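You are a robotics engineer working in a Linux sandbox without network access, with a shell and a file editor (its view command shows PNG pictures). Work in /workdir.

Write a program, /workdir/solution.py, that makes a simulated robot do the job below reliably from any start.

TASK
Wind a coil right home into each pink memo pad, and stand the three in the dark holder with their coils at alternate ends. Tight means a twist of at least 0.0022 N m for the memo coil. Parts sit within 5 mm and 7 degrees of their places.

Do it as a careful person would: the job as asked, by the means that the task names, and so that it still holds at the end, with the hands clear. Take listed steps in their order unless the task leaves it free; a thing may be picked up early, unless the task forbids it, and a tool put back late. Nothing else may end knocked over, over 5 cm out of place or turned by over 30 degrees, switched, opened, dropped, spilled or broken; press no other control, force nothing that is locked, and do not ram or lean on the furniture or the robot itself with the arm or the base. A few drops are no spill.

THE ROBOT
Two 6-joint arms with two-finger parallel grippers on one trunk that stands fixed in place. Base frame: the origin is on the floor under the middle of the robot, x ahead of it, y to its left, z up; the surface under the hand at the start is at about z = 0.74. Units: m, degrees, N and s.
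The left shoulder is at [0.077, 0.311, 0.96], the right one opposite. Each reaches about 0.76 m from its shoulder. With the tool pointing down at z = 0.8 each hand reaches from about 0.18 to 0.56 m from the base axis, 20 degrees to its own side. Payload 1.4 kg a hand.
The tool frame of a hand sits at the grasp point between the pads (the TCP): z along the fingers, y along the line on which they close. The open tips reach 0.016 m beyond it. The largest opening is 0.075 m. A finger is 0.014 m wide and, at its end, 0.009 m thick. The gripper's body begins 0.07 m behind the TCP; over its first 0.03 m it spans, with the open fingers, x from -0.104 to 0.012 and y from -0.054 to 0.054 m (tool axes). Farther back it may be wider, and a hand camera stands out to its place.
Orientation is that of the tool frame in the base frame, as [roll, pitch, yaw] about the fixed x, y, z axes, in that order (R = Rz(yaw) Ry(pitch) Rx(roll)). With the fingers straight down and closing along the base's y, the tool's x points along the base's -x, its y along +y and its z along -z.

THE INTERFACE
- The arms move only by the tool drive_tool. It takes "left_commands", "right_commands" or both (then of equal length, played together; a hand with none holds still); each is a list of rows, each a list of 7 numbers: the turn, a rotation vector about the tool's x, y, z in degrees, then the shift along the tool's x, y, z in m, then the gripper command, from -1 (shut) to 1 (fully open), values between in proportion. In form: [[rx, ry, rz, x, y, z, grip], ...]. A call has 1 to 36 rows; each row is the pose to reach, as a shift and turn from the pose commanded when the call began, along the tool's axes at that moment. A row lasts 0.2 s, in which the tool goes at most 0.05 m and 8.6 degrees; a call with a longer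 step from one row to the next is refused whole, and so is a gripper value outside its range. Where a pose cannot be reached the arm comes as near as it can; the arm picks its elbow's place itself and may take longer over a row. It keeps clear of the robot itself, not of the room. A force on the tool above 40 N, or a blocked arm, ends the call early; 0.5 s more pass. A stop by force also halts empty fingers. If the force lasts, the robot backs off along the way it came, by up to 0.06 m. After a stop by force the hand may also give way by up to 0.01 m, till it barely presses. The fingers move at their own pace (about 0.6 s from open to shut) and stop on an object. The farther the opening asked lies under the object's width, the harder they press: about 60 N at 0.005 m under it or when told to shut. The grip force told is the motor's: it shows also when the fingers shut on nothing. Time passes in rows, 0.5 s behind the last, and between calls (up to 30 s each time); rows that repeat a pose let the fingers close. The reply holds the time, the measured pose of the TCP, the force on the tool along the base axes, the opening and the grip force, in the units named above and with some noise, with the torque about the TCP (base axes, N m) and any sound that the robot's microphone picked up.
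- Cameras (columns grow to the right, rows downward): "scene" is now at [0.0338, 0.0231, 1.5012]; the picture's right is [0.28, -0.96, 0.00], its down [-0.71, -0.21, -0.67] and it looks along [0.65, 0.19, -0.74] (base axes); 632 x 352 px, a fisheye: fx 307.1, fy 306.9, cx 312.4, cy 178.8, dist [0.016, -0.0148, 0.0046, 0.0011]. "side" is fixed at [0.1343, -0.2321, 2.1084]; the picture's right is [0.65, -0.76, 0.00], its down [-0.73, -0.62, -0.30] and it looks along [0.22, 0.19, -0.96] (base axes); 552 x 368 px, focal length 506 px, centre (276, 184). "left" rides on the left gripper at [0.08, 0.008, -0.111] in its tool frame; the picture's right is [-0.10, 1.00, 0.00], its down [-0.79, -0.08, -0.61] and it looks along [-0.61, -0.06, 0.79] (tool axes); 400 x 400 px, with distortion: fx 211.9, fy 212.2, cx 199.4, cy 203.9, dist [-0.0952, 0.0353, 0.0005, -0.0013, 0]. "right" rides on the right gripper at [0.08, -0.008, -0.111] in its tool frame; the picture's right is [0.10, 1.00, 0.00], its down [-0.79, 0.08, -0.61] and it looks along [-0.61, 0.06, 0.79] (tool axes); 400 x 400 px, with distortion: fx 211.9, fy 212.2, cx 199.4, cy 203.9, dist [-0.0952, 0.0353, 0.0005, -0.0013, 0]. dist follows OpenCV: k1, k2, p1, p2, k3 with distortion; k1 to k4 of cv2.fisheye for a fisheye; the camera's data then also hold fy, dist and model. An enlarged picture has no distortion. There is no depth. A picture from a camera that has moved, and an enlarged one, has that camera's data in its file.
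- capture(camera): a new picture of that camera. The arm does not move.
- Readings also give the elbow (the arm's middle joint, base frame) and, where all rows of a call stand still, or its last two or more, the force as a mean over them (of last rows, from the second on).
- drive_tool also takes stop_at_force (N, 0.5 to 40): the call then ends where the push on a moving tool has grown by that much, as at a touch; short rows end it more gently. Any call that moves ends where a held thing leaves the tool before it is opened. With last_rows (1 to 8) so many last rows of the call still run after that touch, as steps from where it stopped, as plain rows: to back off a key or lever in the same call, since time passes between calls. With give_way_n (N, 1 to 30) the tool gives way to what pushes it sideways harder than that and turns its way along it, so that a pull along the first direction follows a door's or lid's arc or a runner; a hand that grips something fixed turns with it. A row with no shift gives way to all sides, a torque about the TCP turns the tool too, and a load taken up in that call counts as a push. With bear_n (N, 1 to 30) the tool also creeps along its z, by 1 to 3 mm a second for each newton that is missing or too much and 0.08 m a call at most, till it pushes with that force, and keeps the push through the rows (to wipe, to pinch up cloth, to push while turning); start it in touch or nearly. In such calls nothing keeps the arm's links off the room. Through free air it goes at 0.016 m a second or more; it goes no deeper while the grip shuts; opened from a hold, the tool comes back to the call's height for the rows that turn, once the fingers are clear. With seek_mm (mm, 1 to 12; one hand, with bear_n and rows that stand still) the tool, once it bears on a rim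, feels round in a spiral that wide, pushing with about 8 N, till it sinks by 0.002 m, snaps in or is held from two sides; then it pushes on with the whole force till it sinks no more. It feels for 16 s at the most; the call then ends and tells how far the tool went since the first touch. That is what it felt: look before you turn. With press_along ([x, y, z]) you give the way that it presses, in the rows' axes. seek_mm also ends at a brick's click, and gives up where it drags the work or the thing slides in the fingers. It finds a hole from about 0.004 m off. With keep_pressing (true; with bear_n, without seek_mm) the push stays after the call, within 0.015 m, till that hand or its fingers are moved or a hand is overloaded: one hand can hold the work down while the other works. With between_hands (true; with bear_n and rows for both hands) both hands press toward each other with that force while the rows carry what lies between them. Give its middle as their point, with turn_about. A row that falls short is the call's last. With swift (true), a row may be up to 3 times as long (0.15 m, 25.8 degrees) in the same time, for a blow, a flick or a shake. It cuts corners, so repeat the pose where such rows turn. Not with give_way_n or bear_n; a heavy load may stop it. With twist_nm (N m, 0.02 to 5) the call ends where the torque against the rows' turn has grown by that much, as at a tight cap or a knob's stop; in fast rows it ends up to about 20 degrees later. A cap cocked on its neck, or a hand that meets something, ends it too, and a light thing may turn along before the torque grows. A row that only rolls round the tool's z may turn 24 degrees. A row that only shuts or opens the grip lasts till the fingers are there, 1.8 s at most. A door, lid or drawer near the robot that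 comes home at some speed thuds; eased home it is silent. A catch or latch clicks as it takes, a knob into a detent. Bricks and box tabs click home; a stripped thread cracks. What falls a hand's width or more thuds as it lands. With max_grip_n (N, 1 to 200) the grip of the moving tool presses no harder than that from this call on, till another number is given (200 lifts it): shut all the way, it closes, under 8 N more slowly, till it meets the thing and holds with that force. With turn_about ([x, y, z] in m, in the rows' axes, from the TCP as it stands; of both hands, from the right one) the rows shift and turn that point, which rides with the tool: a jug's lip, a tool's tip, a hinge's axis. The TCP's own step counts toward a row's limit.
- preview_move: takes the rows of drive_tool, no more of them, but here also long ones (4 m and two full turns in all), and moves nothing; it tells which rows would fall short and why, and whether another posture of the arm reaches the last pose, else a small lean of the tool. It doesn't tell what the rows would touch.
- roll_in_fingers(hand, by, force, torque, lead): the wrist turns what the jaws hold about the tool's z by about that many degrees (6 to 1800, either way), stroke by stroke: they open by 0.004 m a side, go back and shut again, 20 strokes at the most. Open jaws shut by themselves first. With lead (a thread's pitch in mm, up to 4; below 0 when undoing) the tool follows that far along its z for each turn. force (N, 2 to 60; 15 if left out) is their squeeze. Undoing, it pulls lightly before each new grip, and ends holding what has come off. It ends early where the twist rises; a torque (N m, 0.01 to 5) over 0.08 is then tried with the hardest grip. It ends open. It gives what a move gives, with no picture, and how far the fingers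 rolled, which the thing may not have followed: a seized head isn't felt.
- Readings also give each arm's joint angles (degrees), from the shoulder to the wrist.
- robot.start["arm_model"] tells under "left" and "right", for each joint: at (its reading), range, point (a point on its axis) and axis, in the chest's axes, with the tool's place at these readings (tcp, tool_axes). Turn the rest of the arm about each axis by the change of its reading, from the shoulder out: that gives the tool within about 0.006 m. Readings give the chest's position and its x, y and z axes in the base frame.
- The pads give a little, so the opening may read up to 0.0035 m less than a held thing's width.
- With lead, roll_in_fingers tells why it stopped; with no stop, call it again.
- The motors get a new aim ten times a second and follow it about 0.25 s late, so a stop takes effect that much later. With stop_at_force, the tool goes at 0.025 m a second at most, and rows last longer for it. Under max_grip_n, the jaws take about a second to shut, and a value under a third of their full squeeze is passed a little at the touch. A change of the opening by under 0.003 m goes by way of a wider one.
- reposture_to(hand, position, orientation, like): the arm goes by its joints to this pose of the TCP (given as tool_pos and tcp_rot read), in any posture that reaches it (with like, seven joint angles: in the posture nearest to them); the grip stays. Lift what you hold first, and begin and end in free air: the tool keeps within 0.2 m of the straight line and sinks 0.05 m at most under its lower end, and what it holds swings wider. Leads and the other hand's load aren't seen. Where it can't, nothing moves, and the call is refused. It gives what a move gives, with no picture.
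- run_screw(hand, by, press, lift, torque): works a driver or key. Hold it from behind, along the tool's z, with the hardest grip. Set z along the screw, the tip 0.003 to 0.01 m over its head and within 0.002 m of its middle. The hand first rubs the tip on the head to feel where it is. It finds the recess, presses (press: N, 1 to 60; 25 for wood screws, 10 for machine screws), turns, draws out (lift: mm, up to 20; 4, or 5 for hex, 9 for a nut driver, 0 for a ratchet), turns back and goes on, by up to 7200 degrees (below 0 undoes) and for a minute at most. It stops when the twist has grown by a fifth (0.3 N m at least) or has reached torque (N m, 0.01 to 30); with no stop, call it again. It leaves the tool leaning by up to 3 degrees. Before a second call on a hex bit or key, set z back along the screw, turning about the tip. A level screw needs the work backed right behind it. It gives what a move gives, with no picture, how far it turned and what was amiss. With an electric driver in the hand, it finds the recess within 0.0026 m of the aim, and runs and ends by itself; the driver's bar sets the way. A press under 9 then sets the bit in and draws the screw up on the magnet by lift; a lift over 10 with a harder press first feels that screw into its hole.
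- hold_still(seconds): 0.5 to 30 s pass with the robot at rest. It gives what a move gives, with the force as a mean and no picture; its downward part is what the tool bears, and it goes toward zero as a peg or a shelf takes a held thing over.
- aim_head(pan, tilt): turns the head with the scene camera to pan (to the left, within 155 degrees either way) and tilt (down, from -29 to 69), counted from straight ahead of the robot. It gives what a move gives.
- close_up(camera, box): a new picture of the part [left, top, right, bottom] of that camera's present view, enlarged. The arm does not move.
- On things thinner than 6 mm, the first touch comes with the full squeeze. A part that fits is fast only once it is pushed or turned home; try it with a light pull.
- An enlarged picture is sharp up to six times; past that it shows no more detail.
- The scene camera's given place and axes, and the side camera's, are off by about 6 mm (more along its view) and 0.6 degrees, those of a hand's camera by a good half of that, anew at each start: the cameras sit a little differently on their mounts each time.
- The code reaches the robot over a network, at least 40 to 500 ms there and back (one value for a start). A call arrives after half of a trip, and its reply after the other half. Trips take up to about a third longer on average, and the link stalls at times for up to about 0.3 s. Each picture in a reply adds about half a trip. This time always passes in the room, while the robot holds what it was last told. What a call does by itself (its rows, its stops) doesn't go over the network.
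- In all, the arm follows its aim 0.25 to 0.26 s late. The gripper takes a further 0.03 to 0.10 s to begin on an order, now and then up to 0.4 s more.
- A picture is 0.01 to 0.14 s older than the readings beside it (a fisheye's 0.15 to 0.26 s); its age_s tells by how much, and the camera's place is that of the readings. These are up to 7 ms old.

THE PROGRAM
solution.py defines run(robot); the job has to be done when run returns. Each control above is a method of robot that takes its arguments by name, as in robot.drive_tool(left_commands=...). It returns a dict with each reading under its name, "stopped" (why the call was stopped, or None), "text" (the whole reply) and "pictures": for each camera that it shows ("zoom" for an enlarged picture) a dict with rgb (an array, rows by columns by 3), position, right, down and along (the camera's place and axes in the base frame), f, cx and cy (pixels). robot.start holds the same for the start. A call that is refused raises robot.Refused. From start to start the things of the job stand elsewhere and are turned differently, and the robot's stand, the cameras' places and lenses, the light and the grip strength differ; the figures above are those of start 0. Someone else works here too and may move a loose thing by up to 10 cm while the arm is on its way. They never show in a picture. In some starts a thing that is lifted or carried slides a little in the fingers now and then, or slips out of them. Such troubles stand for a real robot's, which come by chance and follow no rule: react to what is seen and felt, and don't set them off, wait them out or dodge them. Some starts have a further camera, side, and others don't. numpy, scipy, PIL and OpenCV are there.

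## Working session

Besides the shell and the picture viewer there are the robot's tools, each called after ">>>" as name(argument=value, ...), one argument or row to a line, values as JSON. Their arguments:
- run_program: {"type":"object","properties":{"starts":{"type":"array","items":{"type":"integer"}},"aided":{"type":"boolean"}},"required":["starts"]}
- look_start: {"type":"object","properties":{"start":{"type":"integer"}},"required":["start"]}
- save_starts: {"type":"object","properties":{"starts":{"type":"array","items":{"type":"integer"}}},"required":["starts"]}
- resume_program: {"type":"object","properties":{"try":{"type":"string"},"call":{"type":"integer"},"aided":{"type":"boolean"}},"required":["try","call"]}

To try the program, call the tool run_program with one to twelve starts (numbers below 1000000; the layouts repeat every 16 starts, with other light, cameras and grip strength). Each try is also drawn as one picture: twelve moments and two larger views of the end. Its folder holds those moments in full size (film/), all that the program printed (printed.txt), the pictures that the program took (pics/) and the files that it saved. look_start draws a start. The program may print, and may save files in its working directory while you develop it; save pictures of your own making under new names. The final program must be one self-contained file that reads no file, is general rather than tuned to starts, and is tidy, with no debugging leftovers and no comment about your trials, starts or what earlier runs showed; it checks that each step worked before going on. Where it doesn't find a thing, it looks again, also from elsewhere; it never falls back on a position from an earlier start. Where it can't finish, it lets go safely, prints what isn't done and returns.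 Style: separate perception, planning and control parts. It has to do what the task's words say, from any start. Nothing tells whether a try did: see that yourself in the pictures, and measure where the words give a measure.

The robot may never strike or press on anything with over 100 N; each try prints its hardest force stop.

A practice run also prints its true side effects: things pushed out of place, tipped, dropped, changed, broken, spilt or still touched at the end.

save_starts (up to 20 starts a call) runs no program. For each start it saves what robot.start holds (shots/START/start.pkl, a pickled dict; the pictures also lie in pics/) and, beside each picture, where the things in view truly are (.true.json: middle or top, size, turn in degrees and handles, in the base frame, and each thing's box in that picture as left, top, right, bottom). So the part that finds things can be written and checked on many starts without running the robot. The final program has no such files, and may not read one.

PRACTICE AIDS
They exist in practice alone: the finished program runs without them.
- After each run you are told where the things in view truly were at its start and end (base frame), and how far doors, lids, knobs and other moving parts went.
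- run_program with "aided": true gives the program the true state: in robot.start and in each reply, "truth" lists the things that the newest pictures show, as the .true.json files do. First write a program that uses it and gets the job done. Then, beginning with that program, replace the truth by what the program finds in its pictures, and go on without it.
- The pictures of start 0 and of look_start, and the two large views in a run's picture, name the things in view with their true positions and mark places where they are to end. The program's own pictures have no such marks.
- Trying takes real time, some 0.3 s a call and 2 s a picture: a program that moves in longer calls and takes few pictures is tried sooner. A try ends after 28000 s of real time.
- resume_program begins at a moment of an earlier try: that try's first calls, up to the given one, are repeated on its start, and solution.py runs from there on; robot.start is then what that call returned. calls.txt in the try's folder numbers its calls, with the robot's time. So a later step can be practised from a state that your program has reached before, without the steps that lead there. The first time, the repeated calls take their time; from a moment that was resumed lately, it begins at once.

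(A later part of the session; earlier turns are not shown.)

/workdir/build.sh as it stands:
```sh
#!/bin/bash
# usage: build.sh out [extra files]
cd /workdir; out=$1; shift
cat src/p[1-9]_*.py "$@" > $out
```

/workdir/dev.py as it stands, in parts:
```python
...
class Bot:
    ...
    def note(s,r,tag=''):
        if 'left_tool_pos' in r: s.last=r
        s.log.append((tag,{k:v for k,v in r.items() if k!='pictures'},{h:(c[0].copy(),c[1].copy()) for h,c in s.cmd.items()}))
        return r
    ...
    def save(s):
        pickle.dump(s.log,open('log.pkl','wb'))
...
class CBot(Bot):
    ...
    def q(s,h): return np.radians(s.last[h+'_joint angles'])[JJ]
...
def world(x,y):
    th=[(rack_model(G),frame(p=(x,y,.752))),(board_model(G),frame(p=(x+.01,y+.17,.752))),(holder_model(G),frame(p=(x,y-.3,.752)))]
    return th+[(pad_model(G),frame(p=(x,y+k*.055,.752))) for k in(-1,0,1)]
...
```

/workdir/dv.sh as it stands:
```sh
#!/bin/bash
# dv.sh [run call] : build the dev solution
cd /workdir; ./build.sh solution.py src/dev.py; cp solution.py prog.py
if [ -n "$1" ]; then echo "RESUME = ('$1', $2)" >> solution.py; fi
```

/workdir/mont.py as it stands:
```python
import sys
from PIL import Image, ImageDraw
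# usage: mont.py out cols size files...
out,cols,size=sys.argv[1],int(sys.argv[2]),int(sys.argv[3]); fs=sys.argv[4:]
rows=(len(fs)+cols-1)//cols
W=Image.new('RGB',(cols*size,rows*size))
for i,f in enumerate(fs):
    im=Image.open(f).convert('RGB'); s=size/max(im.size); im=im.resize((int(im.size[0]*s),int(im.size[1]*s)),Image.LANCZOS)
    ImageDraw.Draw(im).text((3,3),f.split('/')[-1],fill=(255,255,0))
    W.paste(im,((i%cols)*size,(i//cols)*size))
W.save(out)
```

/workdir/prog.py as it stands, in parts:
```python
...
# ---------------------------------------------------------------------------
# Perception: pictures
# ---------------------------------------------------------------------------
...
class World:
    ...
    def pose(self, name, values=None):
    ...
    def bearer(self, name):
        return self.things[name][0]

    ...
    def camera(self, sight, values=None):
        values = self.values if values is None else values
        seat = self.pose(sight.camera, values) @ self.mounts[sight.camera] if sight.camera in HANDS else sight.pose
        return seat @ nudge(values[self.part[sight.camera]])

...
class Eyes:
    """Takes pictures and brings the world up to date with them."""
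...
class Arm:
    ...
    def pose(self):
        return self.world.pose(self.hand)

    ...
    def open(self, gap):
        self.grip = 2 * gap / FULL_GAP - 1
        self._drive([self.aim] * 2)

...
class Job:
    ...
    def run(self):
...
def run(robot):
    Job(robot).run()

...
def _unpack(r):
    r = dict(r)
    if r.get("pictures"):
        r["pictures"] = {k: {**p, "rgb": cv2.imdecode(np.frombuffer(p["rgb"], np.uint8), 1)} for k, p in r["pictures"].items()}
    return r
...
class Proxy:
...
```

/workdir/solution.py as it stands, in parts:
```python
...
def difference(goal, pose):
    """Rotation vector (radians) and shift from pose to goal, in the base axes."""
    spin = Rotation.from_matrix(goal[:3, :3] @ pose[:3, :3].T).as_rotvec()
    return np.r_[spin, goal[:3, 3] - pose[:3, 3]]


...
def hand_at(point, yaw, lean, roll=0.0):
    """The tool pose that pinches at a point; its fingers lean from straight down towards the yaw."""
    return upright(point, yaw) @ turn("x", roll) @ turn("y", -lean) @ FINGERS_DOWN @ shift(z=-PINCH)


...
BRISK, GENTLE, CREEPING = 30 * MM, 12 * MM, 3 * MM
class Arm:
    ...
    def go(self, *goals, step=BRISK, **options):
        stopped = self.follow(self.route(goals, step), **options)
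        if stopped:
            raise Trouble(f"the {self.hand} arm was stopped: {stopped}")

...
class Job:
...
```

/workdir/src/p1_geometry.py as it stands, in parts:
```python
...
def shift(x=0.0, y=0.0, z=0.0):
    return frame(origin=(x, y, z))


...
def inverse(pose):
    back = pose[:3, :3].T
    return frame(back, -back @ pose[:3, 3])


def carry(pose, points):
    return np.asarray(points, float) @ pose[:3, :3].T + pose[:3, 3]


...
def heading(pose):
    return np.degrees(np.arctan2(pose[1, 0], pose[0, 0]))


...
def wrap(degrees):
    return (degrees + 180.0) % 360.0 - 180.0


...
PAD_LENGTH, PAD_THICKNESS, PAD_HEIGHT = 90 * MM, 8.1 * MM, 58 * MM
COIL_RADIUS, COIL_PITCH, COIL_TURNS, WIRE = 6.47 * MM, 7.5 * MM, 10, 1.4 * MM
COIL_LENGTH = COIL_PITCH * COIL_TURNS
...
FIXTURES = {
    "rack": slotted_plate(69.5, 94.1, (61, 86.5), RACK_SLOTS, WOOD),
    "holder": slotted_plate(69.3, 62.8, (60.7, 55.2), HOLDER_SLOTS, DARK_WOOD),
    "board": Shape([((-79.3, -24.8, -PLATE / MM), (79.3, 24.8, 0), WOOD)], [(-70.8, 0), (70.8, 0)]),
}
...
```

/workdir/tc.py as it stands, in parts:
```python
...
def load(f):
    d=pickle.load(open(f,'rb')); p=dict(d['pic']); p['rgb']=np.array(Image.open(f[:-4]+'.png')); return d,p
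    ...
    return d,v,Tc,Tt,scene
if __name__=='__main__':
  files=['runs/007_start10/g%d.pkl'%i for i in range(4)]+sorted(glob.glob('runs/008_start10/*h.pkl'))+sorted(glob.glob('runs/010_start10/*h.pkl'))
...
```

```bash
cd /workdir && grep -v "drive\|capture\|close_up" runs/015_start10/printed.txt | cut -c1-230 | head -150; ls runs/015_start10/pics | tail -4
```

```text
   plate rack 0.8715761 [0.47 0.18 0.  ]
   plate holder 0.9382489 [ 0.48 -0.12  0.  ]
   plate board 0.99605525 [0.48 0.35 0.  ]
        truth  pad [0.465, 0.125, 0.781] y0.0 t0 f0.752;  pad [0.465, 0.18, 0.781] y0.0 t0 f0.752;  pad [0.465, 0.235, 0.781] y0.0 t0 f0.752; coil [0.425, 0.35, 0.79] y-90.0 t0 f0.752; coil [0.475, 0.35, 0.79] y-90.0 t0 f0.752; co
        truth  pad [0.465, 0.125, 0.781] y0.0 t0 f0.752;  pad [0.465, 0.18, 0.781] y0.0 t0 f0.752;  pad [0.465, 0.235, 0.781] y0.0 t0 f0.752; coil [0.425, 0.35, 0.79] y-90.0 t0 f0.752; coil [0.475, 0.35, 0.79] y-90.0 t0 f0.752; co
        truth  pad [0.465, 0.125, 0.781] y0.0 t0 f0.752;  pad [0.465, 0.18, 0.781] y0.0 t0 f0.752;  pad [0.465, 0.235, 0.781] y0.0 t0 f0.752; coil [0.425, 0.35, 0.79] y-90.0 t0 f0.752; coil [0.475, 0.35, 0.79] y-90.0 t0 f0.752; co
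   observe scene 912 1172 deg [-0.05  0.43 -0.06] mm [ 2.07  0.23 -1.94]
   observe right 249 279 deg [ 1.36 -0.57  1.57] mm [ 2.13 -3.8   3.57]
   observe right 129 162 deg [-0.23 -0.14 -0.13] mm [-1.98  1.04 -0.98]
   observe right 173 258 deg [-0.13 -0.23  0.19] mm [-0.6   0.95  0.2 ]
   observe right 269 375 deg [-0.14 -0.31  0.21] mm [ 0.89  0.04 -0.25]
   observe right 209 275 deg [ 0.1  -0.24  0.09] mm [-1.05 -0.28 -0.96]
   observe left 374 440 deg [-0.38  0.5   1.78] mm [ 2.96 -1.7  -2.58]
   observe left 248 316 deg [0.17 0.2  0.33] mm [ 2.52  1.68 -0.16]
   observe left 252 297 deg [-0.01 -0.14 -0.04] mm [ 0.66 -1.53  0.48]
   observe left 322 364 deg [-0.07 -0.06  0.24] mm [-0.08  0.36  0.32]
   observe left 348 408 deg [ 0.01 -0.08  0.13] mm [-0.43  0.45 -0.03]
bind coil 1 pad 1 (15, 80, -120)
        truth  pad [0.465, 0.125, 0.781] y0.0 t0 f0.752;  pad [0.465, 0.18, 0.781] y0.0 t0 f0.752;  pad [0.465, 0.235, 0.781] y0.0 t0 f0.752; coil [0.425, 0.35, 0.79] y-90.0 t0 f0.752; coil [0.475, 0.35, 0.79] y-90.0 t0 f0.752; co
   observe left 317 356 deg [-0.25 -0.17  0.21] mm [-0.65  0.02  0.47]
   coil 103 105 5.0
   see coil 1 deg [ 0.5  -0.27 10.  ] mm [ 0.37 -0.04  1.42]
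        truth  pad [0.465, 0.125, 0.781] y0.0 t0 f0.752;  pad [0.465, 0.18, 0.781] y0.0 t0 f0.752;  pad [0.465, 0.235, 0.781] y0.0 t0 f0.752; coil [0.42, 0.127, 0.857] y-70.0 t0 f0.819; coil [0.475, 0.35, 0.79] y-90.0 t0 f0.752; c
   observe left 249 375 deg [0.08 0.1  0.09] mm [ 0.26  0.94 -0.22]
   pad 140 157
   see pad 1 deg [ 0.02 -0.01 -0.04] mm [ 0.83  0.21 -0.22]
   coil 159 163 5.3
   see coil 1 deg [ 0.16 -0.15 10.  ] mm [-0.15 -0.21  0.9 ]
   coil on thread deg [ 0.13  0.1  39.95] mm [-2.26  1.79 69.07]
   centre_on left [-0.27]
        truth  pad [0.465, 0.125, 0.781] y0.0 t0 f0.752;  pad [0.465, 0.18, 0.781] y0.0 t0 f0.752;  pad [0.465, 0.235, 0.781] y0.0 t0 f0.752; coil [0.422, 0.125, 0.849] y-70.0 t0 f0.811; coil [0.475, 0.35, 0.79] y-90.0 t0 f0.752; 
   observe left 241 375 deg [ 0.1   0.06 -0.15] mm [-0.36  0.22 -0.25]
   pad 142 159
   see pad 1 deg [ 0.07 -0.38 -0.57] mm [-0.05  0.09  0.02]
   coil 160 164 4.9
   see coil 1 deg [-0.03  0.08  0.  ] mm [ 0.13  0.11 -0.11]
   coil on thread deg [ 0.04  0.6  40.66] mm [ 0.71 -0.98 61.74]
        truth  pad [0.465, 0.125, 0.781] y0.0 t0 f0.752;  pad [0.465, 0.18, 0.781] y0.0 t0 f0.752;  pad [0.465, 0.235, 0.781] y0.0 t0 f0.752; coil [0.421, 0.126, 0.849] y-70.0 t0 f0.811; coil [0.475, 0.35, 0.79] y-90.0 t0 f0.752; 
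   observe left 232 370 deg [ 0.04  0.09 -0.05] mm [-0.06  0.06 -0.49]
   pad 144 157
   see pad 1 deg [-0.05 -0.07  0.18] mm [ 0.4   0.32 -0.29]
   coil 163 168 5.3
   see coil 1 deg [ 0.08 -0.01 -0.  ] mm [-0.06  0.    0.13]
   coil on thread deg [-0.13  0.54 40.48] mm [-0.8  -0.43 61.2 ]
        truth  pad [0.465, 0.125, 0.781] y0.0 t0 f0.752;  pad [0.465, 0.18, 0.781] y0.0 t0 f0.752;  pad [0.465, 0.235, 0.781] y0.0 t0 f0.752; coil [0.421, 0.126, 0.848] y-69.0 t0 f0.81; coil [0.475, 0.35, 0.79] y-90.0 t0 f0.752; c
   observe left 231 364 deg [ 0.07  0.06 -0.1 ] mm [-0.3   0.11 -0.23]
   pad 142 153
   see pad 1 deg [-0.   -0.12 -0.14] mm [ 0.22 -0.15 -0.15]
   coil 158 163 5.1
   see coil 1 deg [0.03 0.01 0.  ] mm [-0.01  0.06  0.02]
   coil on thread deg [ 0.26  0.72 40.81] mm [-1.    0.14 61.29]
        truth  pad [0.465, 0.125, 0.781] y0.0 t0 f0.752;  pad [0.465, 0.18, 0.781] y0.0 t0 f0.752;  pad [0.465, 0.235, 0.781] y0.0 t0 f0.752; coil [0.422, 0.126, 0.849] y-69.0 t0 f0.811; coil [0.475, 0.35, 0.79] y-90.0 t0 f0.752; 
   observe left 241 371 deg [ 0.05  0.02 -0.02] mm [-0.04  0.19 -0.19]
   pad 137 153
   see pad 1 deg [ 0.06 -0.13  0.  ] mm [ 0.11  0.32 -0.16]
   coil 161 167 5.4
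   see coil 1 deg [-0.01  0.01  0.  ] mm [ 0.09  0.06 -0.08]
   coil on thread deg [ 0.06  0.72 40.89] mm [ 0.73 -0.42 62.04]
        truth  pad [0.466, 0.125, 0.781] y0.0 t0 f0.752;  pad [0.465, 0.18, 0.781] y0.0 t0 f0.752;  pad [0.465, 0.235, 0.781] y0.0 t0 f0.752; coil [0.422, 0.125, 0.842] y131.0 t0 f0.804; coil [0.475, 0.35, 0.79] y-90.0 t0 f0.752; 
   observe left 261 305 deg [ 0.29 -0.01 -0.01] mm [ 0.55 -0.81 -0.  ]
   pad 96 110
   see pad 1 deg [0.68 0.26 0.52] mm [-0.42 -1.35  0.14]
   coil 156 158 4.5
   see coil 1 deg [0.29 0.06 0.  ] mm [-0.04  0.09  0.36]
   coil on thread deg [  -1.03   -0.36 -119.73] mm [ 0.05  0.08 53.68]
        truth  pad [0.466, 0.125, 0.781] y1.0 t0 f0.752;  pad [0.465, 0.18, 0.781] y0.0 t0 f0.752;  pad [0.465, 0.235, 0.781] y0.0 t0 f0.752; coil [0.422, 0.124, 0.838] y-69.0 t0 f0.8; coil [0.475, 0.35, 0.79] y-90.0 t0 f0.752; co
   observe left 200 230 deg [ 0.29 -0.08 -0.06] mm [ 0.38 -0.32 -0.15]
   pad 94 109
   see pad 1 deg [-0.68  0.22  0.94] mm [-0.1  -0.51 -0.02]
   coil 135 136 6.9
   see coil 1 deg [  0.27  -0.15 -20.  ] mm [ 0.01  0.03 -0.6 ]
   coil on thread deg [-0.19  0.62 20.26] mm [ 0.02  0.06 48.92]
        truth  pad [0.466, 0.125, 0.781] y1.0 t0 f0.752;  pad [0.465, 0.18, 0.781] y0.0 t0 f0.752;  pad [0.465, 0.235, 0.781] y0.0 t0 f0.752; coil [0.422, 0.124, 0.825] y51.0 t0 f0.787; coil [0.475, 0.35, 0.79] y-90.0 t0 f0.752; c
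   observe left 190 220 deg [ 0.13 -0.03 -0.19] mm [ 0.23 -1.36 -0.32]
   pad 81 113
   see pad 1 deg [-0.04  0.18 -0.24] mm [-0.01  0.09  0.08]
   coil 134 137 0.0
   see coil 1 deg [ 0.08 -0.16 10.  ] mm [ 0.05  0.04 -0.01]
   coil on thread deg [  0.38   0.51 150.26] mm [-0.05  0.04 36.41]
        truth  pad [0.465, 0.125, 0.781] y0.0 t0 f0.752;  pad [0.465, 0.18, 0.781] y0.0 t0 f0.752;  pad [0.465, 0.235, 0.781] y0.0 t0 f0.752; coil [0.421, 0.125, 0.813] y167.0 t0 f0.775; coil [0.475, 0.35, 0.79] y-90.0 t0 f0.752; 
   observe left 194 226 deg [ 0.11 -0.01  0.06] mm [ 0.27  0.66 -0.32]
   pad 98 116
   see pad 1 deg [-0.    0.04 -1.03] mm [-0.57 -0.09 -0.06]
   coil 119 123 2.8
   see coil 1 deg [0.01 0.03 0.  ] mm [-0.02  0.13 -0.22]
   coil on thread deg [ -0.53   0.09 -89.73] mm [-0.15  0.11 23.69]
        truth  pad [0.466, 0.124, 0.781] y0.0 t0 f0.752;  pad [0.465, 0.18, 0.781] y0.0 t0 f0.752;  pad [0.465, 0.235, 0.781] y0.0 t0 f0.752; coil [0.422, 0.124, 0.8] y-73.0 t0 f0.762; coil [0.475, 0.35, 0.79] y-90.0 t0 f0.752; co
   observe left 199 229 deg [ 0.09 -0.03  0.02] mm [ 0.25  0.53 -0.11]
   pad 100 116
   see pad 1 deg [0.01 0.06 0.25] mm [ 0.31 -0.39  0.11]
   coil 87 91 6.0
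   see coil 1 deg [ -0.04  -0.12 -10.  ] mm [ 0.16  0.11 -0.31]
   coil on thread deg [-0.19  0.35 20.27] mm [-0.08  0.15 10.88]
        truth  pad [0.466, 0.125, 0.781] y-1.0 t0 f0.752;  pad [0.465, 0.18, 0.781] y0.0 t0 f0.752;  pad [0.465, 0.235, 0.781] y0.0 t0 f0.752; coil [0.422, 0.126, 0.792] y-70.0 t0 f0.754; coil [0.475, 0.35, 0.79] y-90.0 t0 f0.752;
   observe left 197 226 deg [ 0.04 -0.    0.  ] mm [ 0.13  0.02 -0.15]
   pad 100 112
   see pad 1 deg [-0.19  0.02 -0.61] mm [-0.05  0.45 -0.06]
   coil 77 77 1.8
   see coil 1 deg [ 0.82  0.21 70.  ] mm [-0.13  0.26  1.16]
   coil on thread deg [ 0.21  0.28 24.11] mm [-0.26  0.37  3.16]
bind coil 2 pad 2 (15, 90, -120)
        truth  pad [0.466, 0.125, 0.781] y-1.0 t0 f0.752;  pad [0.465, 0.18, 0.781] y0.0 t0 f0.752;  pad [0.465, 0.235, 0.781] y0.0 t0 f0.752; coil [0.422, 0.126, 0.792] y-70.0 t0 f0.754; coil [0.475, 0.35, 0.79] y-90.0 t0 f0.752;
   observe left 260 301 deg [-0.31 -0.23  0.26] mm [-0.23 -0.7   1.25]
   coil 117 123 5.0
   see coil 2 deg [ 0.62 -0.37 10.  ] mm [0.32 0.11 1.12]
        truth  pad [0.466, 0.125, 0.781] y-1.0 t0 f0.752;  pad [0.465, 0.18, 0.781] y0.0 t0 f0.752;  pad [0.465, 0.235, 0.781] y0.0 t0 f0.752; coil [0.422, 0.126, 0.792] y-70.0 t0 f0.754; coil [0.421, 0.182, 0.858] y-69.0 t1 f0.82
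   observe left 275 374 deg [-0.   -0.1   0.11] mm [0.54 0.64 0.26]
   pad 140 154
   see pad 2 deg [ 0.07  0.1  -0.  ] mm [ 0.63  0.14 -0.38]
   coil 151 160 5.3
   see coil 2 deg [-0.33 -0.12 10.  ] mm [-0.09 -0.37  0.36]
   coil on thread deg [-0.27  0.06 39.81] mm [-0.86  1.37 69.43]
   centre_on left [0.03]
        truth  pad [0.466, 0.125, 0.781] y-1.0 t0 f0.752;  pad [0.465, 0.18, 0.781] y0.0 t0 f0.752;  pad [0.465, 0.235, 0.781] y0.0 t0 f0.752; coil [0.422, 0.126, 0.792] y-70.0 t0 f0.754; coil [0.422, 0.18, 0.851] y-69.0 t0 f0.812
   observe left 276 360 deg [ 0.01 -0.06  0.09] mm [0.35 0.55 0.09]
   pad 139 157
   see pad 2 deg [ 0.07 -0.35 -0.1 ] mm [ 0.22  0.28 -0.18]
   coil 158 164 5.4
   see coil 2 deg [ 0.07 -0.07  0.  ] mm [0.03 0.01 0.06]
   coil on thread deg [-0.01  0.11 40.29] mm [ 0.85 -0.44 62.51]
        truth  pad [0.466, 0.125, 0.781] y-1.0 t0 f0.752;  pad [0.465, 0.18, 0.781] y0.0 t0 f0.752;  pad [0.465, 0.235, 0.781] y0.0 t0 f0.752; coil [0.422, 0.126, 0.792] y-70.0 t0 f0.754; coil [0.421, 0.18, 0.849] y-69.0 t1 f0.811
   observe left 246 348 deg [ 0.01 -0.04 -0.03] mm [0.04 0.21 0.13]
   pad 137 154
   see pad 2 deg [-0.01 -0.02 -0.02] mm [ 0.25  0.02 -0.19]
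   coil 148 159 5.1
   see coil 2 deg [-0.1  -0.13  0.  ] mm [ 0.01 -0.11  0.11]
   coil on thread deg [-0.13  0.42 40.15] mm [-0.95 -0.79 61.02]
        truth  pad [0.466, 0.125, 0.781] y-1.0 t0 f0.752;  pad [0.465, 0.18, 0.781] y0.0 t0 f0.752;  pad [0.465, 0.235, 0.781] y0.0 t0 f0.752; coil [0.422, 0.126, 0.792] y-70.0 t0 f0.754; coil [0.421, 0.181, 0.848] y-69.0 t0 f0.81
   observe left 261 350 deg [-0.01 -0.03 -0.06] mm [-0.05  0.02  0.1 ]
   pad 141 152
   see pad 2 deg [ 0.   -0.07 -0.05] mm [ 0.19  0.12 -0.19]
   coil 154 162 5.0
   see coil 2 deg [0.15 0.   0.  ] mm [-0.11 -0.01  0.11]
   coil on thread deg [ 0.39  0.32 40.28] mm [-0.88  0.39 60.93]
        truth  pad [0.466, 0.125, 0.781] y-1.0 t0 f0.752;  pad [0.465, 0.18, 0.781] y0.0 t0 f0.752;  pad [0.465, 0.235, 0.781] y0.0 t0 f0.752; coil [0.422, 0.126, 0.792] y-70.0 t0 f0.754; coil [0.422, 0.18, 0.848] y-69.0 t1 f0.81;
   observe left 262 349 deg [-0.05 -0.03 -0.07] mm [-0.18 -0.27  0.34]
   pad 137 153
   see pad 2 deg [-0.11 -0.35 -0.11] mm [ 0.16  0.11 -0.1 ]
   coil 157 162 5.4
   see coil 2 deg [-0.12  0.08  0.  ] mm [ 0.12  0.03 -0.19]
   coil on thread deg [ 0.08  0.86 40.47] mm [ 0.23 -0.59 61.46]
        truth  pad [0.466, 0.125, 0.781] y-1.0 t0 f0.752;  pad [0.466, 0.18, 0.781] y0.0 t0 f0.752;  pad [0.465, 0.235, 0.781] y0.0 t0 f0.752; coil [0.422, 0.126, 0.792] y-70.0 t0 f0.754; coil [0.421, 0.179, 0.842] y132.0 t0 f0.80
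   observe left 273 349 deg [-0.15 -0.05 -0.13] mm [ 0.14 -0.74  0.12]
   pad 105 112
   see pad 2 deg [0.76 0.33 0.4 ] mm [-0.65 -1.23  0.58]
   coil 167 168 4.6
   see coil 2 deg [ 0.35 -0.03  0.  ] mm [-0.03  0.24  0.02]
   coil on thread deg [  -0.7    -0.61 -119.7 ] mm [ 0.02  0.13 53.73]
        truth  pad [0.466, 0.125, 0.781] y-1.0 t0 f0.752;  pad [0.465, 0.18, 0.781] y1.0 t0 f0.752;  pad [0.465, 0.235, 0.781] y0.0 t0 f0.752; coil [0.422, 0.126, 0.792] y-70.0 t0 f0.754; coil [0.421, 0.179, 0.838] y-78.0 t0 f0.8;
   observe left 263 325 deg [ 0.04 -0.03 -0.06] mm [ 0.23  0.25 -0.15]
419_left.json
419_left.png
420_zoom.json
420_zoom.png
```

```bash
cd /workdir && grep -v "truth" runs/015_start10/printed.txt | cut -c1-200 | sed -n 45,150p; python3 mont.py /tmp/m1.png 2 700 runs/015_start10/pics/419_left.png runs/015_start10/pics/420_zoom.png
```

```text
      #32 capture {'camera': 'left'}
      #33 close_up {'camera': 'left', 'box': [151, 96, 248, 192]}
   observe left 317 356 deg [-0.25 -0.17  0.21] mm [-0.65  0.02  0.47]
   coil 103 105 5.0
   see coil 1 deg [ 0.5  -0.27 10.  ] mm [ 0.37 -0.04  1.42]
      drive left 6 deg [-0.27 -0.26  0.11] mm [ 0.62 -0.01  0.97] [0.0, -0.1, 0.8] 0.0353 
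      drive left 2 deg [-0.17 -0.09  0.06] mm [ 0.33 -0.22  0.54] [0.6, -0.3, 0.3] 0.0353 
      drive left 2 deg [ 0.1  -0.01  0.14] mm [0.43 0.08 0.34] [0.2, -1.2, -0.3] 0.014 
      drive left 7 deg [-0.02  0.24  0.12] mm [ 0.31  0.39 -1.31] [-0.2, -0.1, -0.5] 0.014 
      drive left 6 deg [-0.02  0.24  0.22] mm [ 0.1   0.99 -1.1 ] [0.3, 0.6, -1.3] 0.014 
      drive left 22 deg [-0.22  0.08 -0.31] mm [-0.7   0.7   0.82] [0.5, 1.1, 0.1] 0.0139 
      #40 capture {'camera': 'left'}
      #41 close_up {'camera': 'left', 'box': [137, 111, 256, 230]}
   observe left 249 375 deg [0.08 0.1  0.09] mm [ 0.26  0.94 -0.22]
   pad 140 157
   see pad 1 deg [ 0.02 -0.01 -0.04] mm [ 0.83  0.21 -0.22]
   coil 159 163 5.3
   see coil 1 deg [ 0.16 -0.15 10.  ] mm [-0.15 -0.21  0.9 ]
   coil on thread deg [ 0.13  0.1  39.95] mm [-2.26  1.79 69.07]
   centre_on left [-0.27]
      drive left 4 deg [ 0.04  0.1  -0.05] mm [-0.01  0.65  1.09] [-0.1, 0.1, 1.1] 0.0139 
      drive left 2 deg [ 0.15  0.26 -0.07] mm [-0.23 -0.1   1.17] [-0.4, 0.0, -0.8] 0.0139 
      drive left 2 deg [ 0.24  0.14 -0.04] mm [-1.34  0.35 -0.64] [0.5, -0.5, -0.2] 0.0139 
      drive left 2 deg [ 0.16 -0.23 -0.1 ] mm [-0.75 -0.3  -0.36] [0.4, 0.5, 0.1] 0.0139 
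      drive left 2 deg [ 0.12 -0.19 -0.07] mm [ 0.03 -0.25  0.13] [0.1, 0.8, 0.0] 0.0139 
      #47 capture {'camera': 'left'}
      #48 close_up {'camera': 'left', 'box': [138, 114, 256, 232]}
   observe left 241 375 deg [ 0.1   0.06 -0.15] mm [-0.36  0.22 -0.25]
   pad 142 159
   see pad 1 deg [ 0.07 -0.38 -0.57] mm [-0.05  0.09  0.02]
   coil 160 164 4.9
   see coil 1 deg [-0.03  0.08  0.  ] mm [ 0.13  0.11 -0.11]
   coil on thread deg [ 0.04  0.6  40.66] mm [ 0.71 -0.98 61.74]
      drive left 2 deg [ 0.13  0.18 -0.17] mm [-0.5  -0.12 -0.63] [0.5, 0.3, 0.6] 0.0139 
      drive left 2 deg [0.22 0.17 0.05] mm [-0.6   0.1  -0.53] [1.0, 0.0, 0.2] 0.0139 
      drive left 2 deg [0.31 0.16 0.27] mm [-0.59  0.32 -0.44] [-1.4, -0.6, -0.4] 0.0139 
      drive left 2 deg [-0.03  0.07 -0.01] mm [-0.89  0.64 -0.54] [-0.1, -0.5, -0.4] 0.0139 
      #53 capture {'camera': 'left'}
      #54 close_up {'camera': 'left', 'box': [138, 115, 254, 231]}
   observe left 232 370 deg [ 0.04  0.09 -0.05] mm [-0.06  0.06 -0.49]
   pad 144 157
   see pad 1 deg [-0.05 -0.07  0.18] mm [ 0.4   0.32 -0.29]
   coil 163 168 5.3
   see coil 1 deg [ 0.08 -0.01 -0.  ] mm [-0.06  0.    0.13]
   coil on thread deg [-0.13  0.54 40.48] mm [-0.8  -0.43 61.2 ]
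      drive left 2 deg [-0.29  0.05 -0.17] mm [-1.83  0.54 -0.35] [0.3, -0.8, -0.3] 0.0139 
      drive left 2 deg [-0.03 -0.07 -0.05] mm [-0.59  0.05  0.08] [-1.1, -0.1, 0.6] 0.0139 
      drive left 2 deg [ 0.24 -0.2   0.06] mm [0.56 0.66 0.2 ] [0.1, -0.2, 0.3] 0.0139 
      drive left 2 deg [ 0.18 -0.07  0.15] mm [ 0.3   0.77 -0.37] [0.7, -0.5, -0.6] 0.0139 
      #59 capture {'camera': 'left'}
      #60 close_up {'camera': 'left', 'box': [138, 115, 254, 231]}
   observe left 231 364 deg [ 0.07  0.06 -0.1 ] mm [-0.3   0.11 -0.23]
   pad 142 153
   see pad 1 deg [-0.   -0.12 -0.14] mm [ 0.22 -0.15 -0.15]
   coil 158 163 5.1
   see coil 1 deg [0.03 0.01 0.  ] mm [-0.01  0.06  0.02]
   coil on thread deg [ 0.26  0.72 40.81] mm [-1.    0.14 61.29]
      drive left 2 deg [0.27 0.01 0.19] mm [-0.34  0.59 -0.2 ] [0.0, 0.2, 0.7] 0.0139 
      drive left 2 deg [0.34 0.08 0.22] mm [-0.61  0.49 -0.48] [0.1, 0.0, -0.7] 0.0139 
      drive left 2 deg [0.4  0.15 0.25] mm [-0.88  0.4  -0.75] [0.2, 0.0, 0.3] 0.0139 
      drive left 2 deg [0.32 0.11 0.34] mm [-0.34  0.11 -0.13] [0.0, -0.2, -0.8] 0.0139 
      #65 capture {'camera': 'left'}
      #66 close_up {'camera': 'left', 'box': [138, 114, 255, 231]}
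   observe left 241 371 deg [ 0.05  0.02 -0.02] mm [-0.04  0.19 -0.19]
   pad 137 153
   see pad 1 deg [ 0.06 -0.13  0.  ] mm [ 0.11  0.32 -0.16]
   coil 161 167 5.4
   see coil 1 deg [-0.01  0.01  0.  ] mm [ 0.09  0.06 -0.08]
   coil on thread deg [ 0.06  0.72 40.89] mm [ 0.73 -0.42 62.04]
      drive left 6 deg [-0.04 -0.13  0.05] mm [0.5 0.1 2.5] [0.1, -0.8, 8.3] 0.0139 
      drive left 23 deg [-0.4   0.16  0.22] mm [-1.67 -1.41  2.37] [-1.1, -0.4, 3.0] 0.0139 
      #69 capture {'camera': 'left'}
      #70 close_up {'camera': 'left', 'box': [149, 107, 272, 231]}
   observe left 261 305 deg [ 0.29 -0.01 -0.01] mm [ 0.55 -0.81 -0.  ]
   pad 96 110
   see pad 1 deg [0.68 0.26 0.52] mm [-0.42 -1.35  0.14]
   coil 156 158 4.5
   see coil 1 deg [0.29 0.06 0.  ] mm [-0.04  0.09  0.36]
   coil on thread deg [  -1.03   -0.36 -119.73] mm [ 0.05  0.08 53.68]
      drive left 2 deg [-0.32  0.46  0.24] mm [-1.07 -1.21  0.97] [-0.9, 0.4, 0.0] 0.0278 
      drive left 28 deg [-0.07 -0.27 -0.1 ] mm [ 0.56  0.84 -0.14] [0.3, -0.6, -0.3] 0.0278 
      drive left 2 deg [-0.05 -0.17 -0.17] mm [0.06 0.64 0.46] [-1.0, 0.1, 0.3] 0.0137 
      drive left 28 deg [ 0.29 -0.18  0.31] mm [0.32 1.69 0.28] [2.4, -0.6, 3.1] 0.0137 
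      drive left 2 deg [ 0.21 -0.12  0.21] mm [-0.08  1.19 -0.62] [0.0, 0.6, -0.4] 0.0275 
      #76 capture {'camera': 'left'}
      #77 close_up {'camera': 'left', 'box': [154, 110, 272, 229]}
   observe left 200 230 deg [ 0.29 -0.08 -0.06] mm [ 0.38 -0.32 -0.15]
   pad 94 109
   see pad 1 deg [-0.68  0.22  0.94] mm [-0.1  -0.51 -0.02]
   coil 135 136 6.9
   see coil 1 deg [  0.27  -0.15 -20.  ] mm [ 0.01  0.03 -0.6 ]
   coil on thread deg [-0.19  0.62 20.26] mm [ 0.02  0.06 48.92]
      drive left 28 deg [ 0.11 -0.11 -0.08] mm [ 0.31  1.29 -0.27] [-0.5, 0.5, -0.8] 0.0275 
      drive left 2 deg [ 0.11 -0.11  0.02] mm [-0.09  0.79 -0.47] [0.4, 0.0, 0.5] 0.0142 
      drive left 28 deg [0.12 0.04 0.36] mm [-0.28  1.38  0.27] [-1.1, 0.2, -1.0] 0.0142 
      drive left 2 deg [ 0.12  0.04 -0.04] mm [-0.18  0.58  0.57] [-0.7, 0.5, 0.5] 0.0281 
      drive left 28 deg [ 0.3  -0.15 -0.08] mm [0.57 0.89 0.8 ] [-0.7, 0.5, -1.2] 0.0281 
      drive left 2 deg [ 0.05  0.1  -0.03] mm [-0.03  0.79  0.5 ] [0.4, 0.3, -0.5] 0.0138 
      drive left 28 deg [0.35 0.01 0.23] mm [-0.61  0.58 -0.57] [-0.7, -0.5, 0.7] 0.0138 
      drive left 2 deg [0.04 0.09 0.36] mm [-0.91  0.98 -1.07] [1.2, -0.3, 0.3] 0.0278 
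      drive left 28 deg [ 0.09 -0.2  -0.3 ] mm [-0.06  0.69 -0.04] [-0.6, 0.7, -1.1] 0.0278 
      drive left 2 deg [ 0.13 -0.01  0.05] mm [-0.76  0.59 -0.44] [0.7, -0.1, -0.5] 0.0137 
      drive left 28 deg [0.26 0.07 0.33] mm [0.45 1.18 0.09] [0.0, 0.6, -0.5] 0.0137 
      drive left 2 deg [-0.04  0.14  0.06] mm [ 0.45  0.78 -0.11] [-0.5, 0.6, -0.3] 0.0279 
      #90 capture {'camera': 'left'}
      #91 close_up {'camera': 'left', 'box': [160, 117, 269, 226]}
```

View /tmp/m1.png

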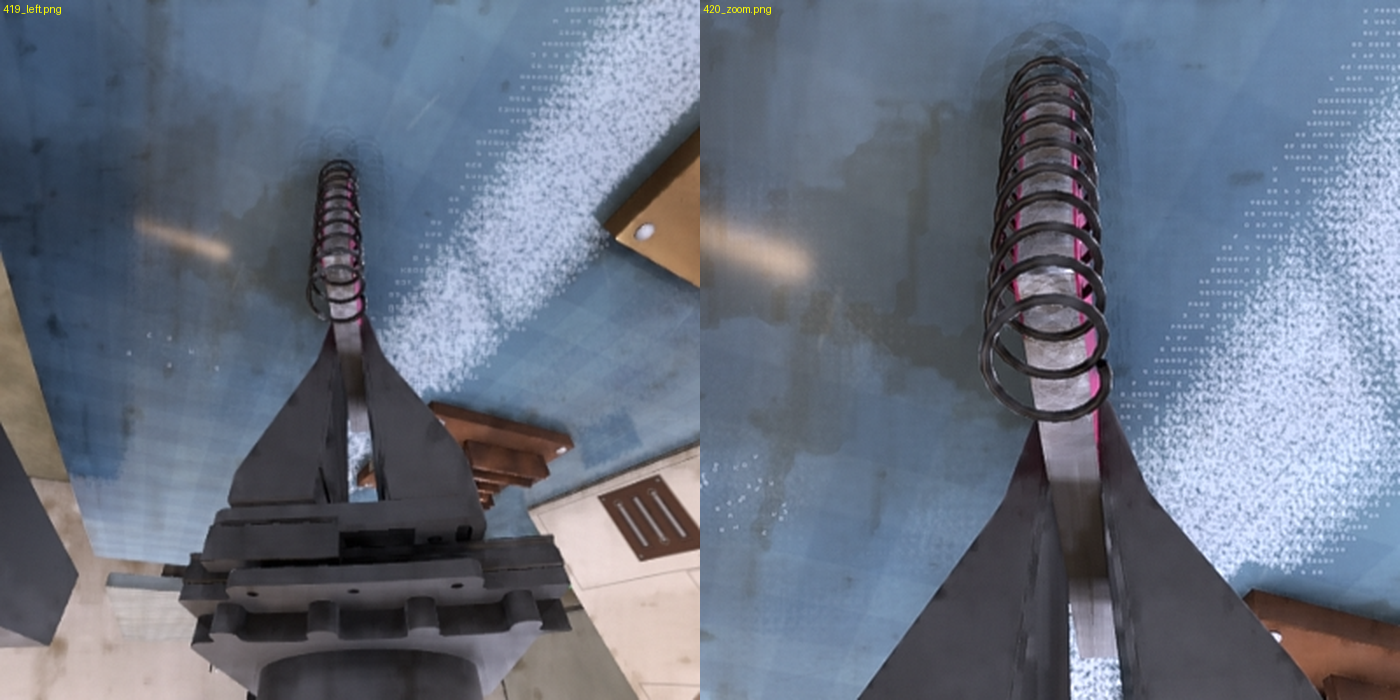

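```bash
cd /workdir && cat > e10.py <<'EOF'
def _run(robot):
    j=Job(robot); a=j.arms['right']; w=j.world
    global LOG
    LOG=lambda *a:None
    rng=np.random.default_rng(0)
    def rd():
        d=difference(w.arms['right'].tool,a.aim); return "(%4.1f %4.1f %4.1f|%4.1f %4.1f %4.1f)"%(*(d[3:]*1e3),*np.degrees(d[:3]))
    def watch(tag):
        s=rd()
        for t in (0.5,0.5,1,2,4,8):
            w.note(robot.hold_still(seconds=t)); s+=" "+rd()
        print(tag,s)
    P=np.array([.5,-.2,.9])
    a.go(hand_at(P,0,15)); watch('big  ')
    for d in ([0,0,-20],[0,0,-5],[0,1,0],[0,1,0],[0,-1,0],[0,-.5,0],[0,-.5,0],[1,0,0],[-1,0,0],[0,5,0],[0,-5,0],[0,0,-10],[0,0,10]):
        P=P+np.array(d)*1e-3; a.go(hand_at(P,0,15),step=CREEPING); watch(str(d).ljust(14))
EOF
./build.sh solution.py src/dev.py e10.py
```

```text
(no output)
```

>>> run_program(
  starts=[10],
)

```text
start 10: the program ran to its end; ended at 315 s after 98 calls; force stops 0; side effects: none; picture: runs/016_start10/film.png
truly, at the start (base frame, m): punched memo pad middle [0.465, 0.125, 0.781], turned 0.0 degrees; punched memo pad middle [0.465, 0.18, 0.781], turned 0.0 degrees; punched memo pad middle [0.465, 0.235, 0.781], turned 0.0 degrees; memo coil middle [0.425, 0.35, 0.79], turned -90.0 degrees; memo coil middle [0.475, 0.35, 0.79], turned -90.0 degrees; memo coil middle [0.525, 0.35, 0.79], turned -90.0 degrees
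truly, at the end (base frame, m): punched memo pad middle [0.465, 0.125, 0.781], turned 0.0 degrees; punched memo pad middle [0.465, 0.18, 0.781], turned 0.0 degrees; punched memo pad middle [0.465, 0.235, 0.781], turned 0.0 degrees; memo coil middle [0.425, 0.35, 0.79], turned -90.0 degrees; memo coil middle [0.475, 0.35, 0.79], turned -90.0 degrees; memo coil middle [0.525, 0.35, 0.79], turned -90.0 degrees; leaflet middle [0.765, -0.017, 0.873], turned -103.0 degrees; notebook middle [0.865, -0.432, 0.776], turned 88.0 degrees
 -0.6  0.1|-0.0 -0.1 -0.0) (-0.2 -0.6 -0.0|-0.0 -0.1 -0.0) (-0.2 -0.6 -0.1|-0.0 -0.1 -0.0)
[0, 1, 0]      ( 0.2 -0.7  0.4|-0.0 -0.2 -0.0) ( 0.3 -0.7  0.4|-0.0 -0.2 -0.0) ( 0.3 -0.7  0.4|-0.0 -0.2 -0.0) ( 0.3 -0.7  0.4|-0.0 -0.2 -0.0) ( 0.4 -0.6  0.4|-0.0 -0.2 -0.0) ( 0.4 -0.6  0.4|-0.0 -0.2 -0.0) ( 0.4 -0.5  0.3|-0.0 -0.2 -0.0)
[0, -1, 0]     ( 0.4  0.1 -0.0|-0.0 -0.2 -0.0) ( 0.4  0.1 -0.1|-0.0 -0.2 -0.0) ( 0.4  0.1 -0.1|-0.0 -0.2 -0.0) ( 0.5 -0.2 -0.0|-0.0 -0.2 -0.0) ( 0.5 -0.2 -0.0|-0.0 -0.2 -0.0) ( 0.5 -0.2 -0.0|-0.0 -0.2 -0.0) ( 0.4 -0.2 -0.1|-0.0 -0.2 -0.0)
[0, -0.5, 0]   (-0.6 -0.7 -0.9|-0.0  0.0 -0.1) (-0.7 -0.7 -0.8|-0.0  0.0 -0.1) (-0.7 -0.7 -0.8|-0.0  0.0 -0.1) (-0.7 -0.7 -0.8|-0.0  0.0 -0.1) (-0.7 -0.7 -0.8|-0.0  0.0 -0.1) (-0.7 -0.7 -0.7|-0.0 -0.1 -0.1) (-0.7 -0.7 -0.6|-0.0 -0.1 -0.1)
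[0, -0.5, 0]   (-0.7 -0.2 -0.6|-0.0 -0.1 -0.1) (-0.7 -0.2 -0.5|-0.0 -0.1 -0.1) (-0.7 -0.2 -0.5|-0.0 -0.1 -0.1) (-0.7 -0.2 -0.5|-0.0 -0.1 -0.1) (-0.7 -0.2 -0.5|-0.0 -0.1 -0.1) (-0.7 -0.2 -0.4|-0.0 -0.1 -0.1) (-0.7 -0.2 -0.2|-0.0 -0.1 -0.1)
[1, 0, 0]      (-0.6  0.1  0.3| 0.1 -0.2 -0.1) (-0.6  0.1  0.3| 0.1 -0.2 -0.1) (-0.6  0.1  0.3| 0.1 -0.3 -0.1) (-0.5  0.1  0.3| 0.1 -0.3 -0.1) (-0.5  0.1  0.3| 0.1 -0.3 -0.1) (-0.5  0.1  0.3| 0.1 -0.3 -0.1) (-0.4  0.1  0.2| 0.1 -0.3 -0.1)
[-1, 0, 0]     (-0.1 -0.4 -0.2|-0.0 -0.1 -0.1) (-0.1 -0.4 -0.2|-0.0 -0.1 -0.1) (-0.1 -0.4 -0.2|-0.0 -0.1 -0.1) (-0.3 -0.4 -0.4|-0.0 -0.1 -0.1) (-0.3 -0.4 -0.4|-0.0 -0.1 -0.1) (-0.3 -0.4 -0.4|-0.0 -0.1 -0.1) (-0.4 -0.4 -0.3|-0.0 -0.1 -0.1)
[0, 5, 0]      (-0.7 -0.3  0.3| 0.2 -0.3  0.2) (-0.7 -0.2  0.4| 0.2 -0.3  0.2) (-0.7 -0.2  0.4| 0.2 -0.3  0.2) (-0.6 -0.2  0.4| 0.2 -0.3  0.2) (-0.6 -0.1  0.4| 0.2 -0.3  0.2) (-0.6 -0.1  0.4| 0.2 -0.3  0.2) (-0.6 -0.1  0.3| 0.2 -0.3  0.2)
[0, -5, 0]     (-0.0  0.8  0.1| 0.1 -0.2 -0.1) (-0.0  0.8  0.1| 0.1 -0.2 -0.1) (-0.0  0.7  0.1| 0.1 -0.2 -0.2) (-0.1  0.7  0.1| 0.1 -0.2 -0.2) (-0.1  0.7  0.1| 0.1 -0.2 -0.2) (-0.1  0.6  0.2| 0.1 -0.2 -0.2) (-0.1  0.6  0.3| 0.1 -0.2 -0.2)
[0, 0, -10]    (-0.8  0.5  1.8| 0.1 -0.1 -0.1) (-0.9  0.5  1.8| 0.1 -0.1 -0.1) (-0.9  0.5  1.7| 0.1 -0.1 -0.1) (-0.9  0.5  1.6| 0.1 -0.1 -0.1) (-1.0  0.4  1.5| 0.1 -0.1 -0.1) (-1.0  0.4  1.4| 0.1 -0.1 -0.1) (-1.0  0.4  1.3| 0.1 -0.1 -0.1)
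[0, 0, 10]     ( 0.3  0.2 -0.9| 0.1 -0.1 -0.1) ( 0.4  0.2 -0.8| 0.1 -0.1 -0.1) ( 0.4  0.2 -0.7| 0.1 -0.1 -0.1) ( 0.5  0.2 -0.6| 0.1 -0.2 -0.1) ( 0.5  0.2 -0.5| 0.1 -0.2 -0.1) ( 0.5  0.3 -0.1| 0.1 -0.2 -0.1) ( 0.6  0.3  0.1| 0.1 -0.2 -0.1)
calls 99 real 70 s
```

```bash
cd /workdir && cat > rp.py <<'EOF'
"""offline replay of a run's tape through the present program"""
import sys,pickle,io,contextlib
import prog
from prog import *
from PIL import Image
def tape(run): return pickle.load(open(f'/workdir/runs/{run}/tape.pkl','rb'))
def pic(t,i):
    r=prog._unpack(t[i][2]); return list(r['pictures'].values())[0]
def sheet(t,idx,out='/tmp/m1.png',cols=4,size=500):
    ims=[]
    for i in idx:
        im=pic(t,i)['rgb']; h,w=im.shape[:2]; s=size/max(h,w)
        a=np.zeros((size,size,3),np.uint8); b=cv2.resize(im,(int(w*s),int(h*s)),interpolation=cv2.INTER_CUBIC); a[:b.shape[0],:b.shape[1]]=b
        cv2.putText(a,str(i),(5,18),0,.6,(255,255,0),2); ims.append(a)
    while len(ims)%cols: ims.append(ims[0]*0)
    Image.fromarray(np.vstack([np.hstack(ims[k:k+cols]) for k in range(0,len(ims),cols)])).save(out)
def replay(run,n=10**6,quiet=False):
    t=tape(run); p=Proxy(None,t,n); j=Job(p)
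    try:
        with contextlib.redirect_stdout(io.StringIO() if quiet else sys.stdout): j.run()
    except EndOfTape: pass
    return j
if __name__=='__main__':
    t=tape(sys.argv[1])
    if len(sys.argv)>2: sheet(t,[int(a) for a in sys.argv[2:]])
    else: print([(i,c[0][:3]) for i,c in enumerate(t) if c[0] in('capture','close_up')])
EOF
python3 rp.py 015_start10 5 6 7 8 40 41 358 359
```

```text
(no output)
```

View /tmp/m1.png

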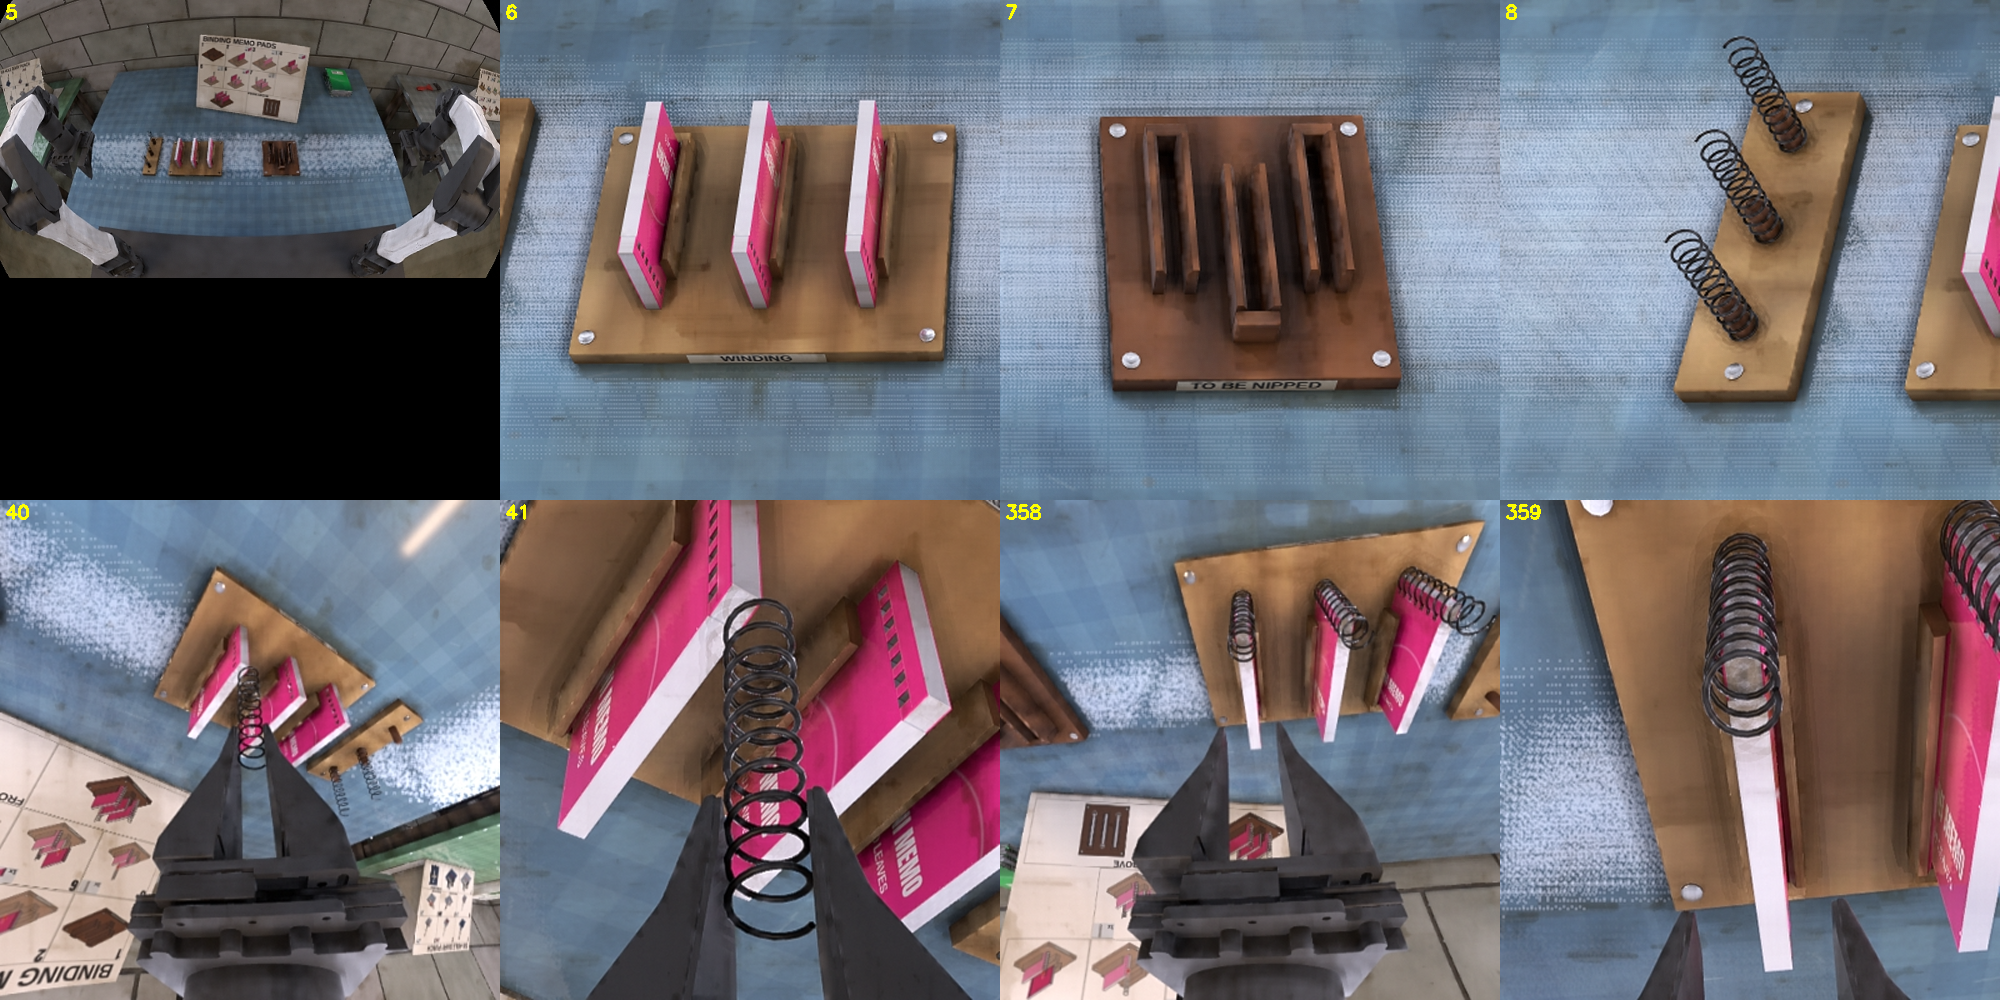

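```bash
cd /workdir && sed -i 's/6.47 \* MM, 7.5 \* MM, 10/6.55 * MM, 7.6 * MM, 10/' src/p1_geometry.py && ./dv.sh && cat > tk.py <<'EOF'
from rp import *
t=tape(sys.argv[1]); X,Y=float(sys.argv[2]),float(sys.argv[3])
rows=[]
orig=Eyes.see_coil
def see(self,sight,name,guesses=None):
    r=orig(self,sight,name,guesses); tr=self.robot._out[-1][2].get('truth')
    if r is not None:
        A=shift(X,Y,.752)@inverse(self.world.pose('rack')); W=A@self.world.pose(name); cam=A@self.world.camera(sight)
        c=min([q for q in tr if 'coil' in q['name']],key=lambda q:np.linalg.norm(np.array(q['centre'])-carry(W,[0,0,.038])))
        d=(carry(W,[0,0,.038])-c['centre'])*1e3; ray=np.array(c['centre'])-cam[:3,3]; u=ray[:2]/np.linalg.norm(ray[:2])
        yaw=wrap(heading(W)-c['yaw']-90)
        pad=''
        if self.world.bearer(name)!='board':
            P=A@self.world.pose('pad '+name[-1]); q=min([q for q in tr if 'pad' in q['name']],key=lambda q:np.linalg.norm(np.array(q['centre'])-P[:3,3]))
            e=(carry(P,[0,0,.029])-q['centre'])*1e3; pad='pad along %.2f side %.2f z %.2f'%(e[:2]@u,e[:2]@[-u[1],u[0]],e[2])
        rows.append('%s %-6s along %.2f side %.2f z %.2f (yaw %.0f -> z %.2f) %s'%(name,self.world.bearer(name),d[:2]@u,d[:2]@[-u[1],u[0]],d[2],yaw,d[2]-yaw/360*7.6,pad))
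    return r
Eyes.see_coil=see
try: j=replay(sys.argv[1],quiet=True); print([ (n,j.world.pose(n)[:3,3]) for n in FIXTURES])
except BaseException as e: print('ended',repr(e))
print('\n'.join(rows))
EOF
python3 tk.py 015_start10 .465 .18
```

```text
ended AssertionError((40, 'capture', 'drive_tool'))
coil 1 board  along 1.38 side -0.41 z -0.93 (yaw 10 -> z -1.15) 
```

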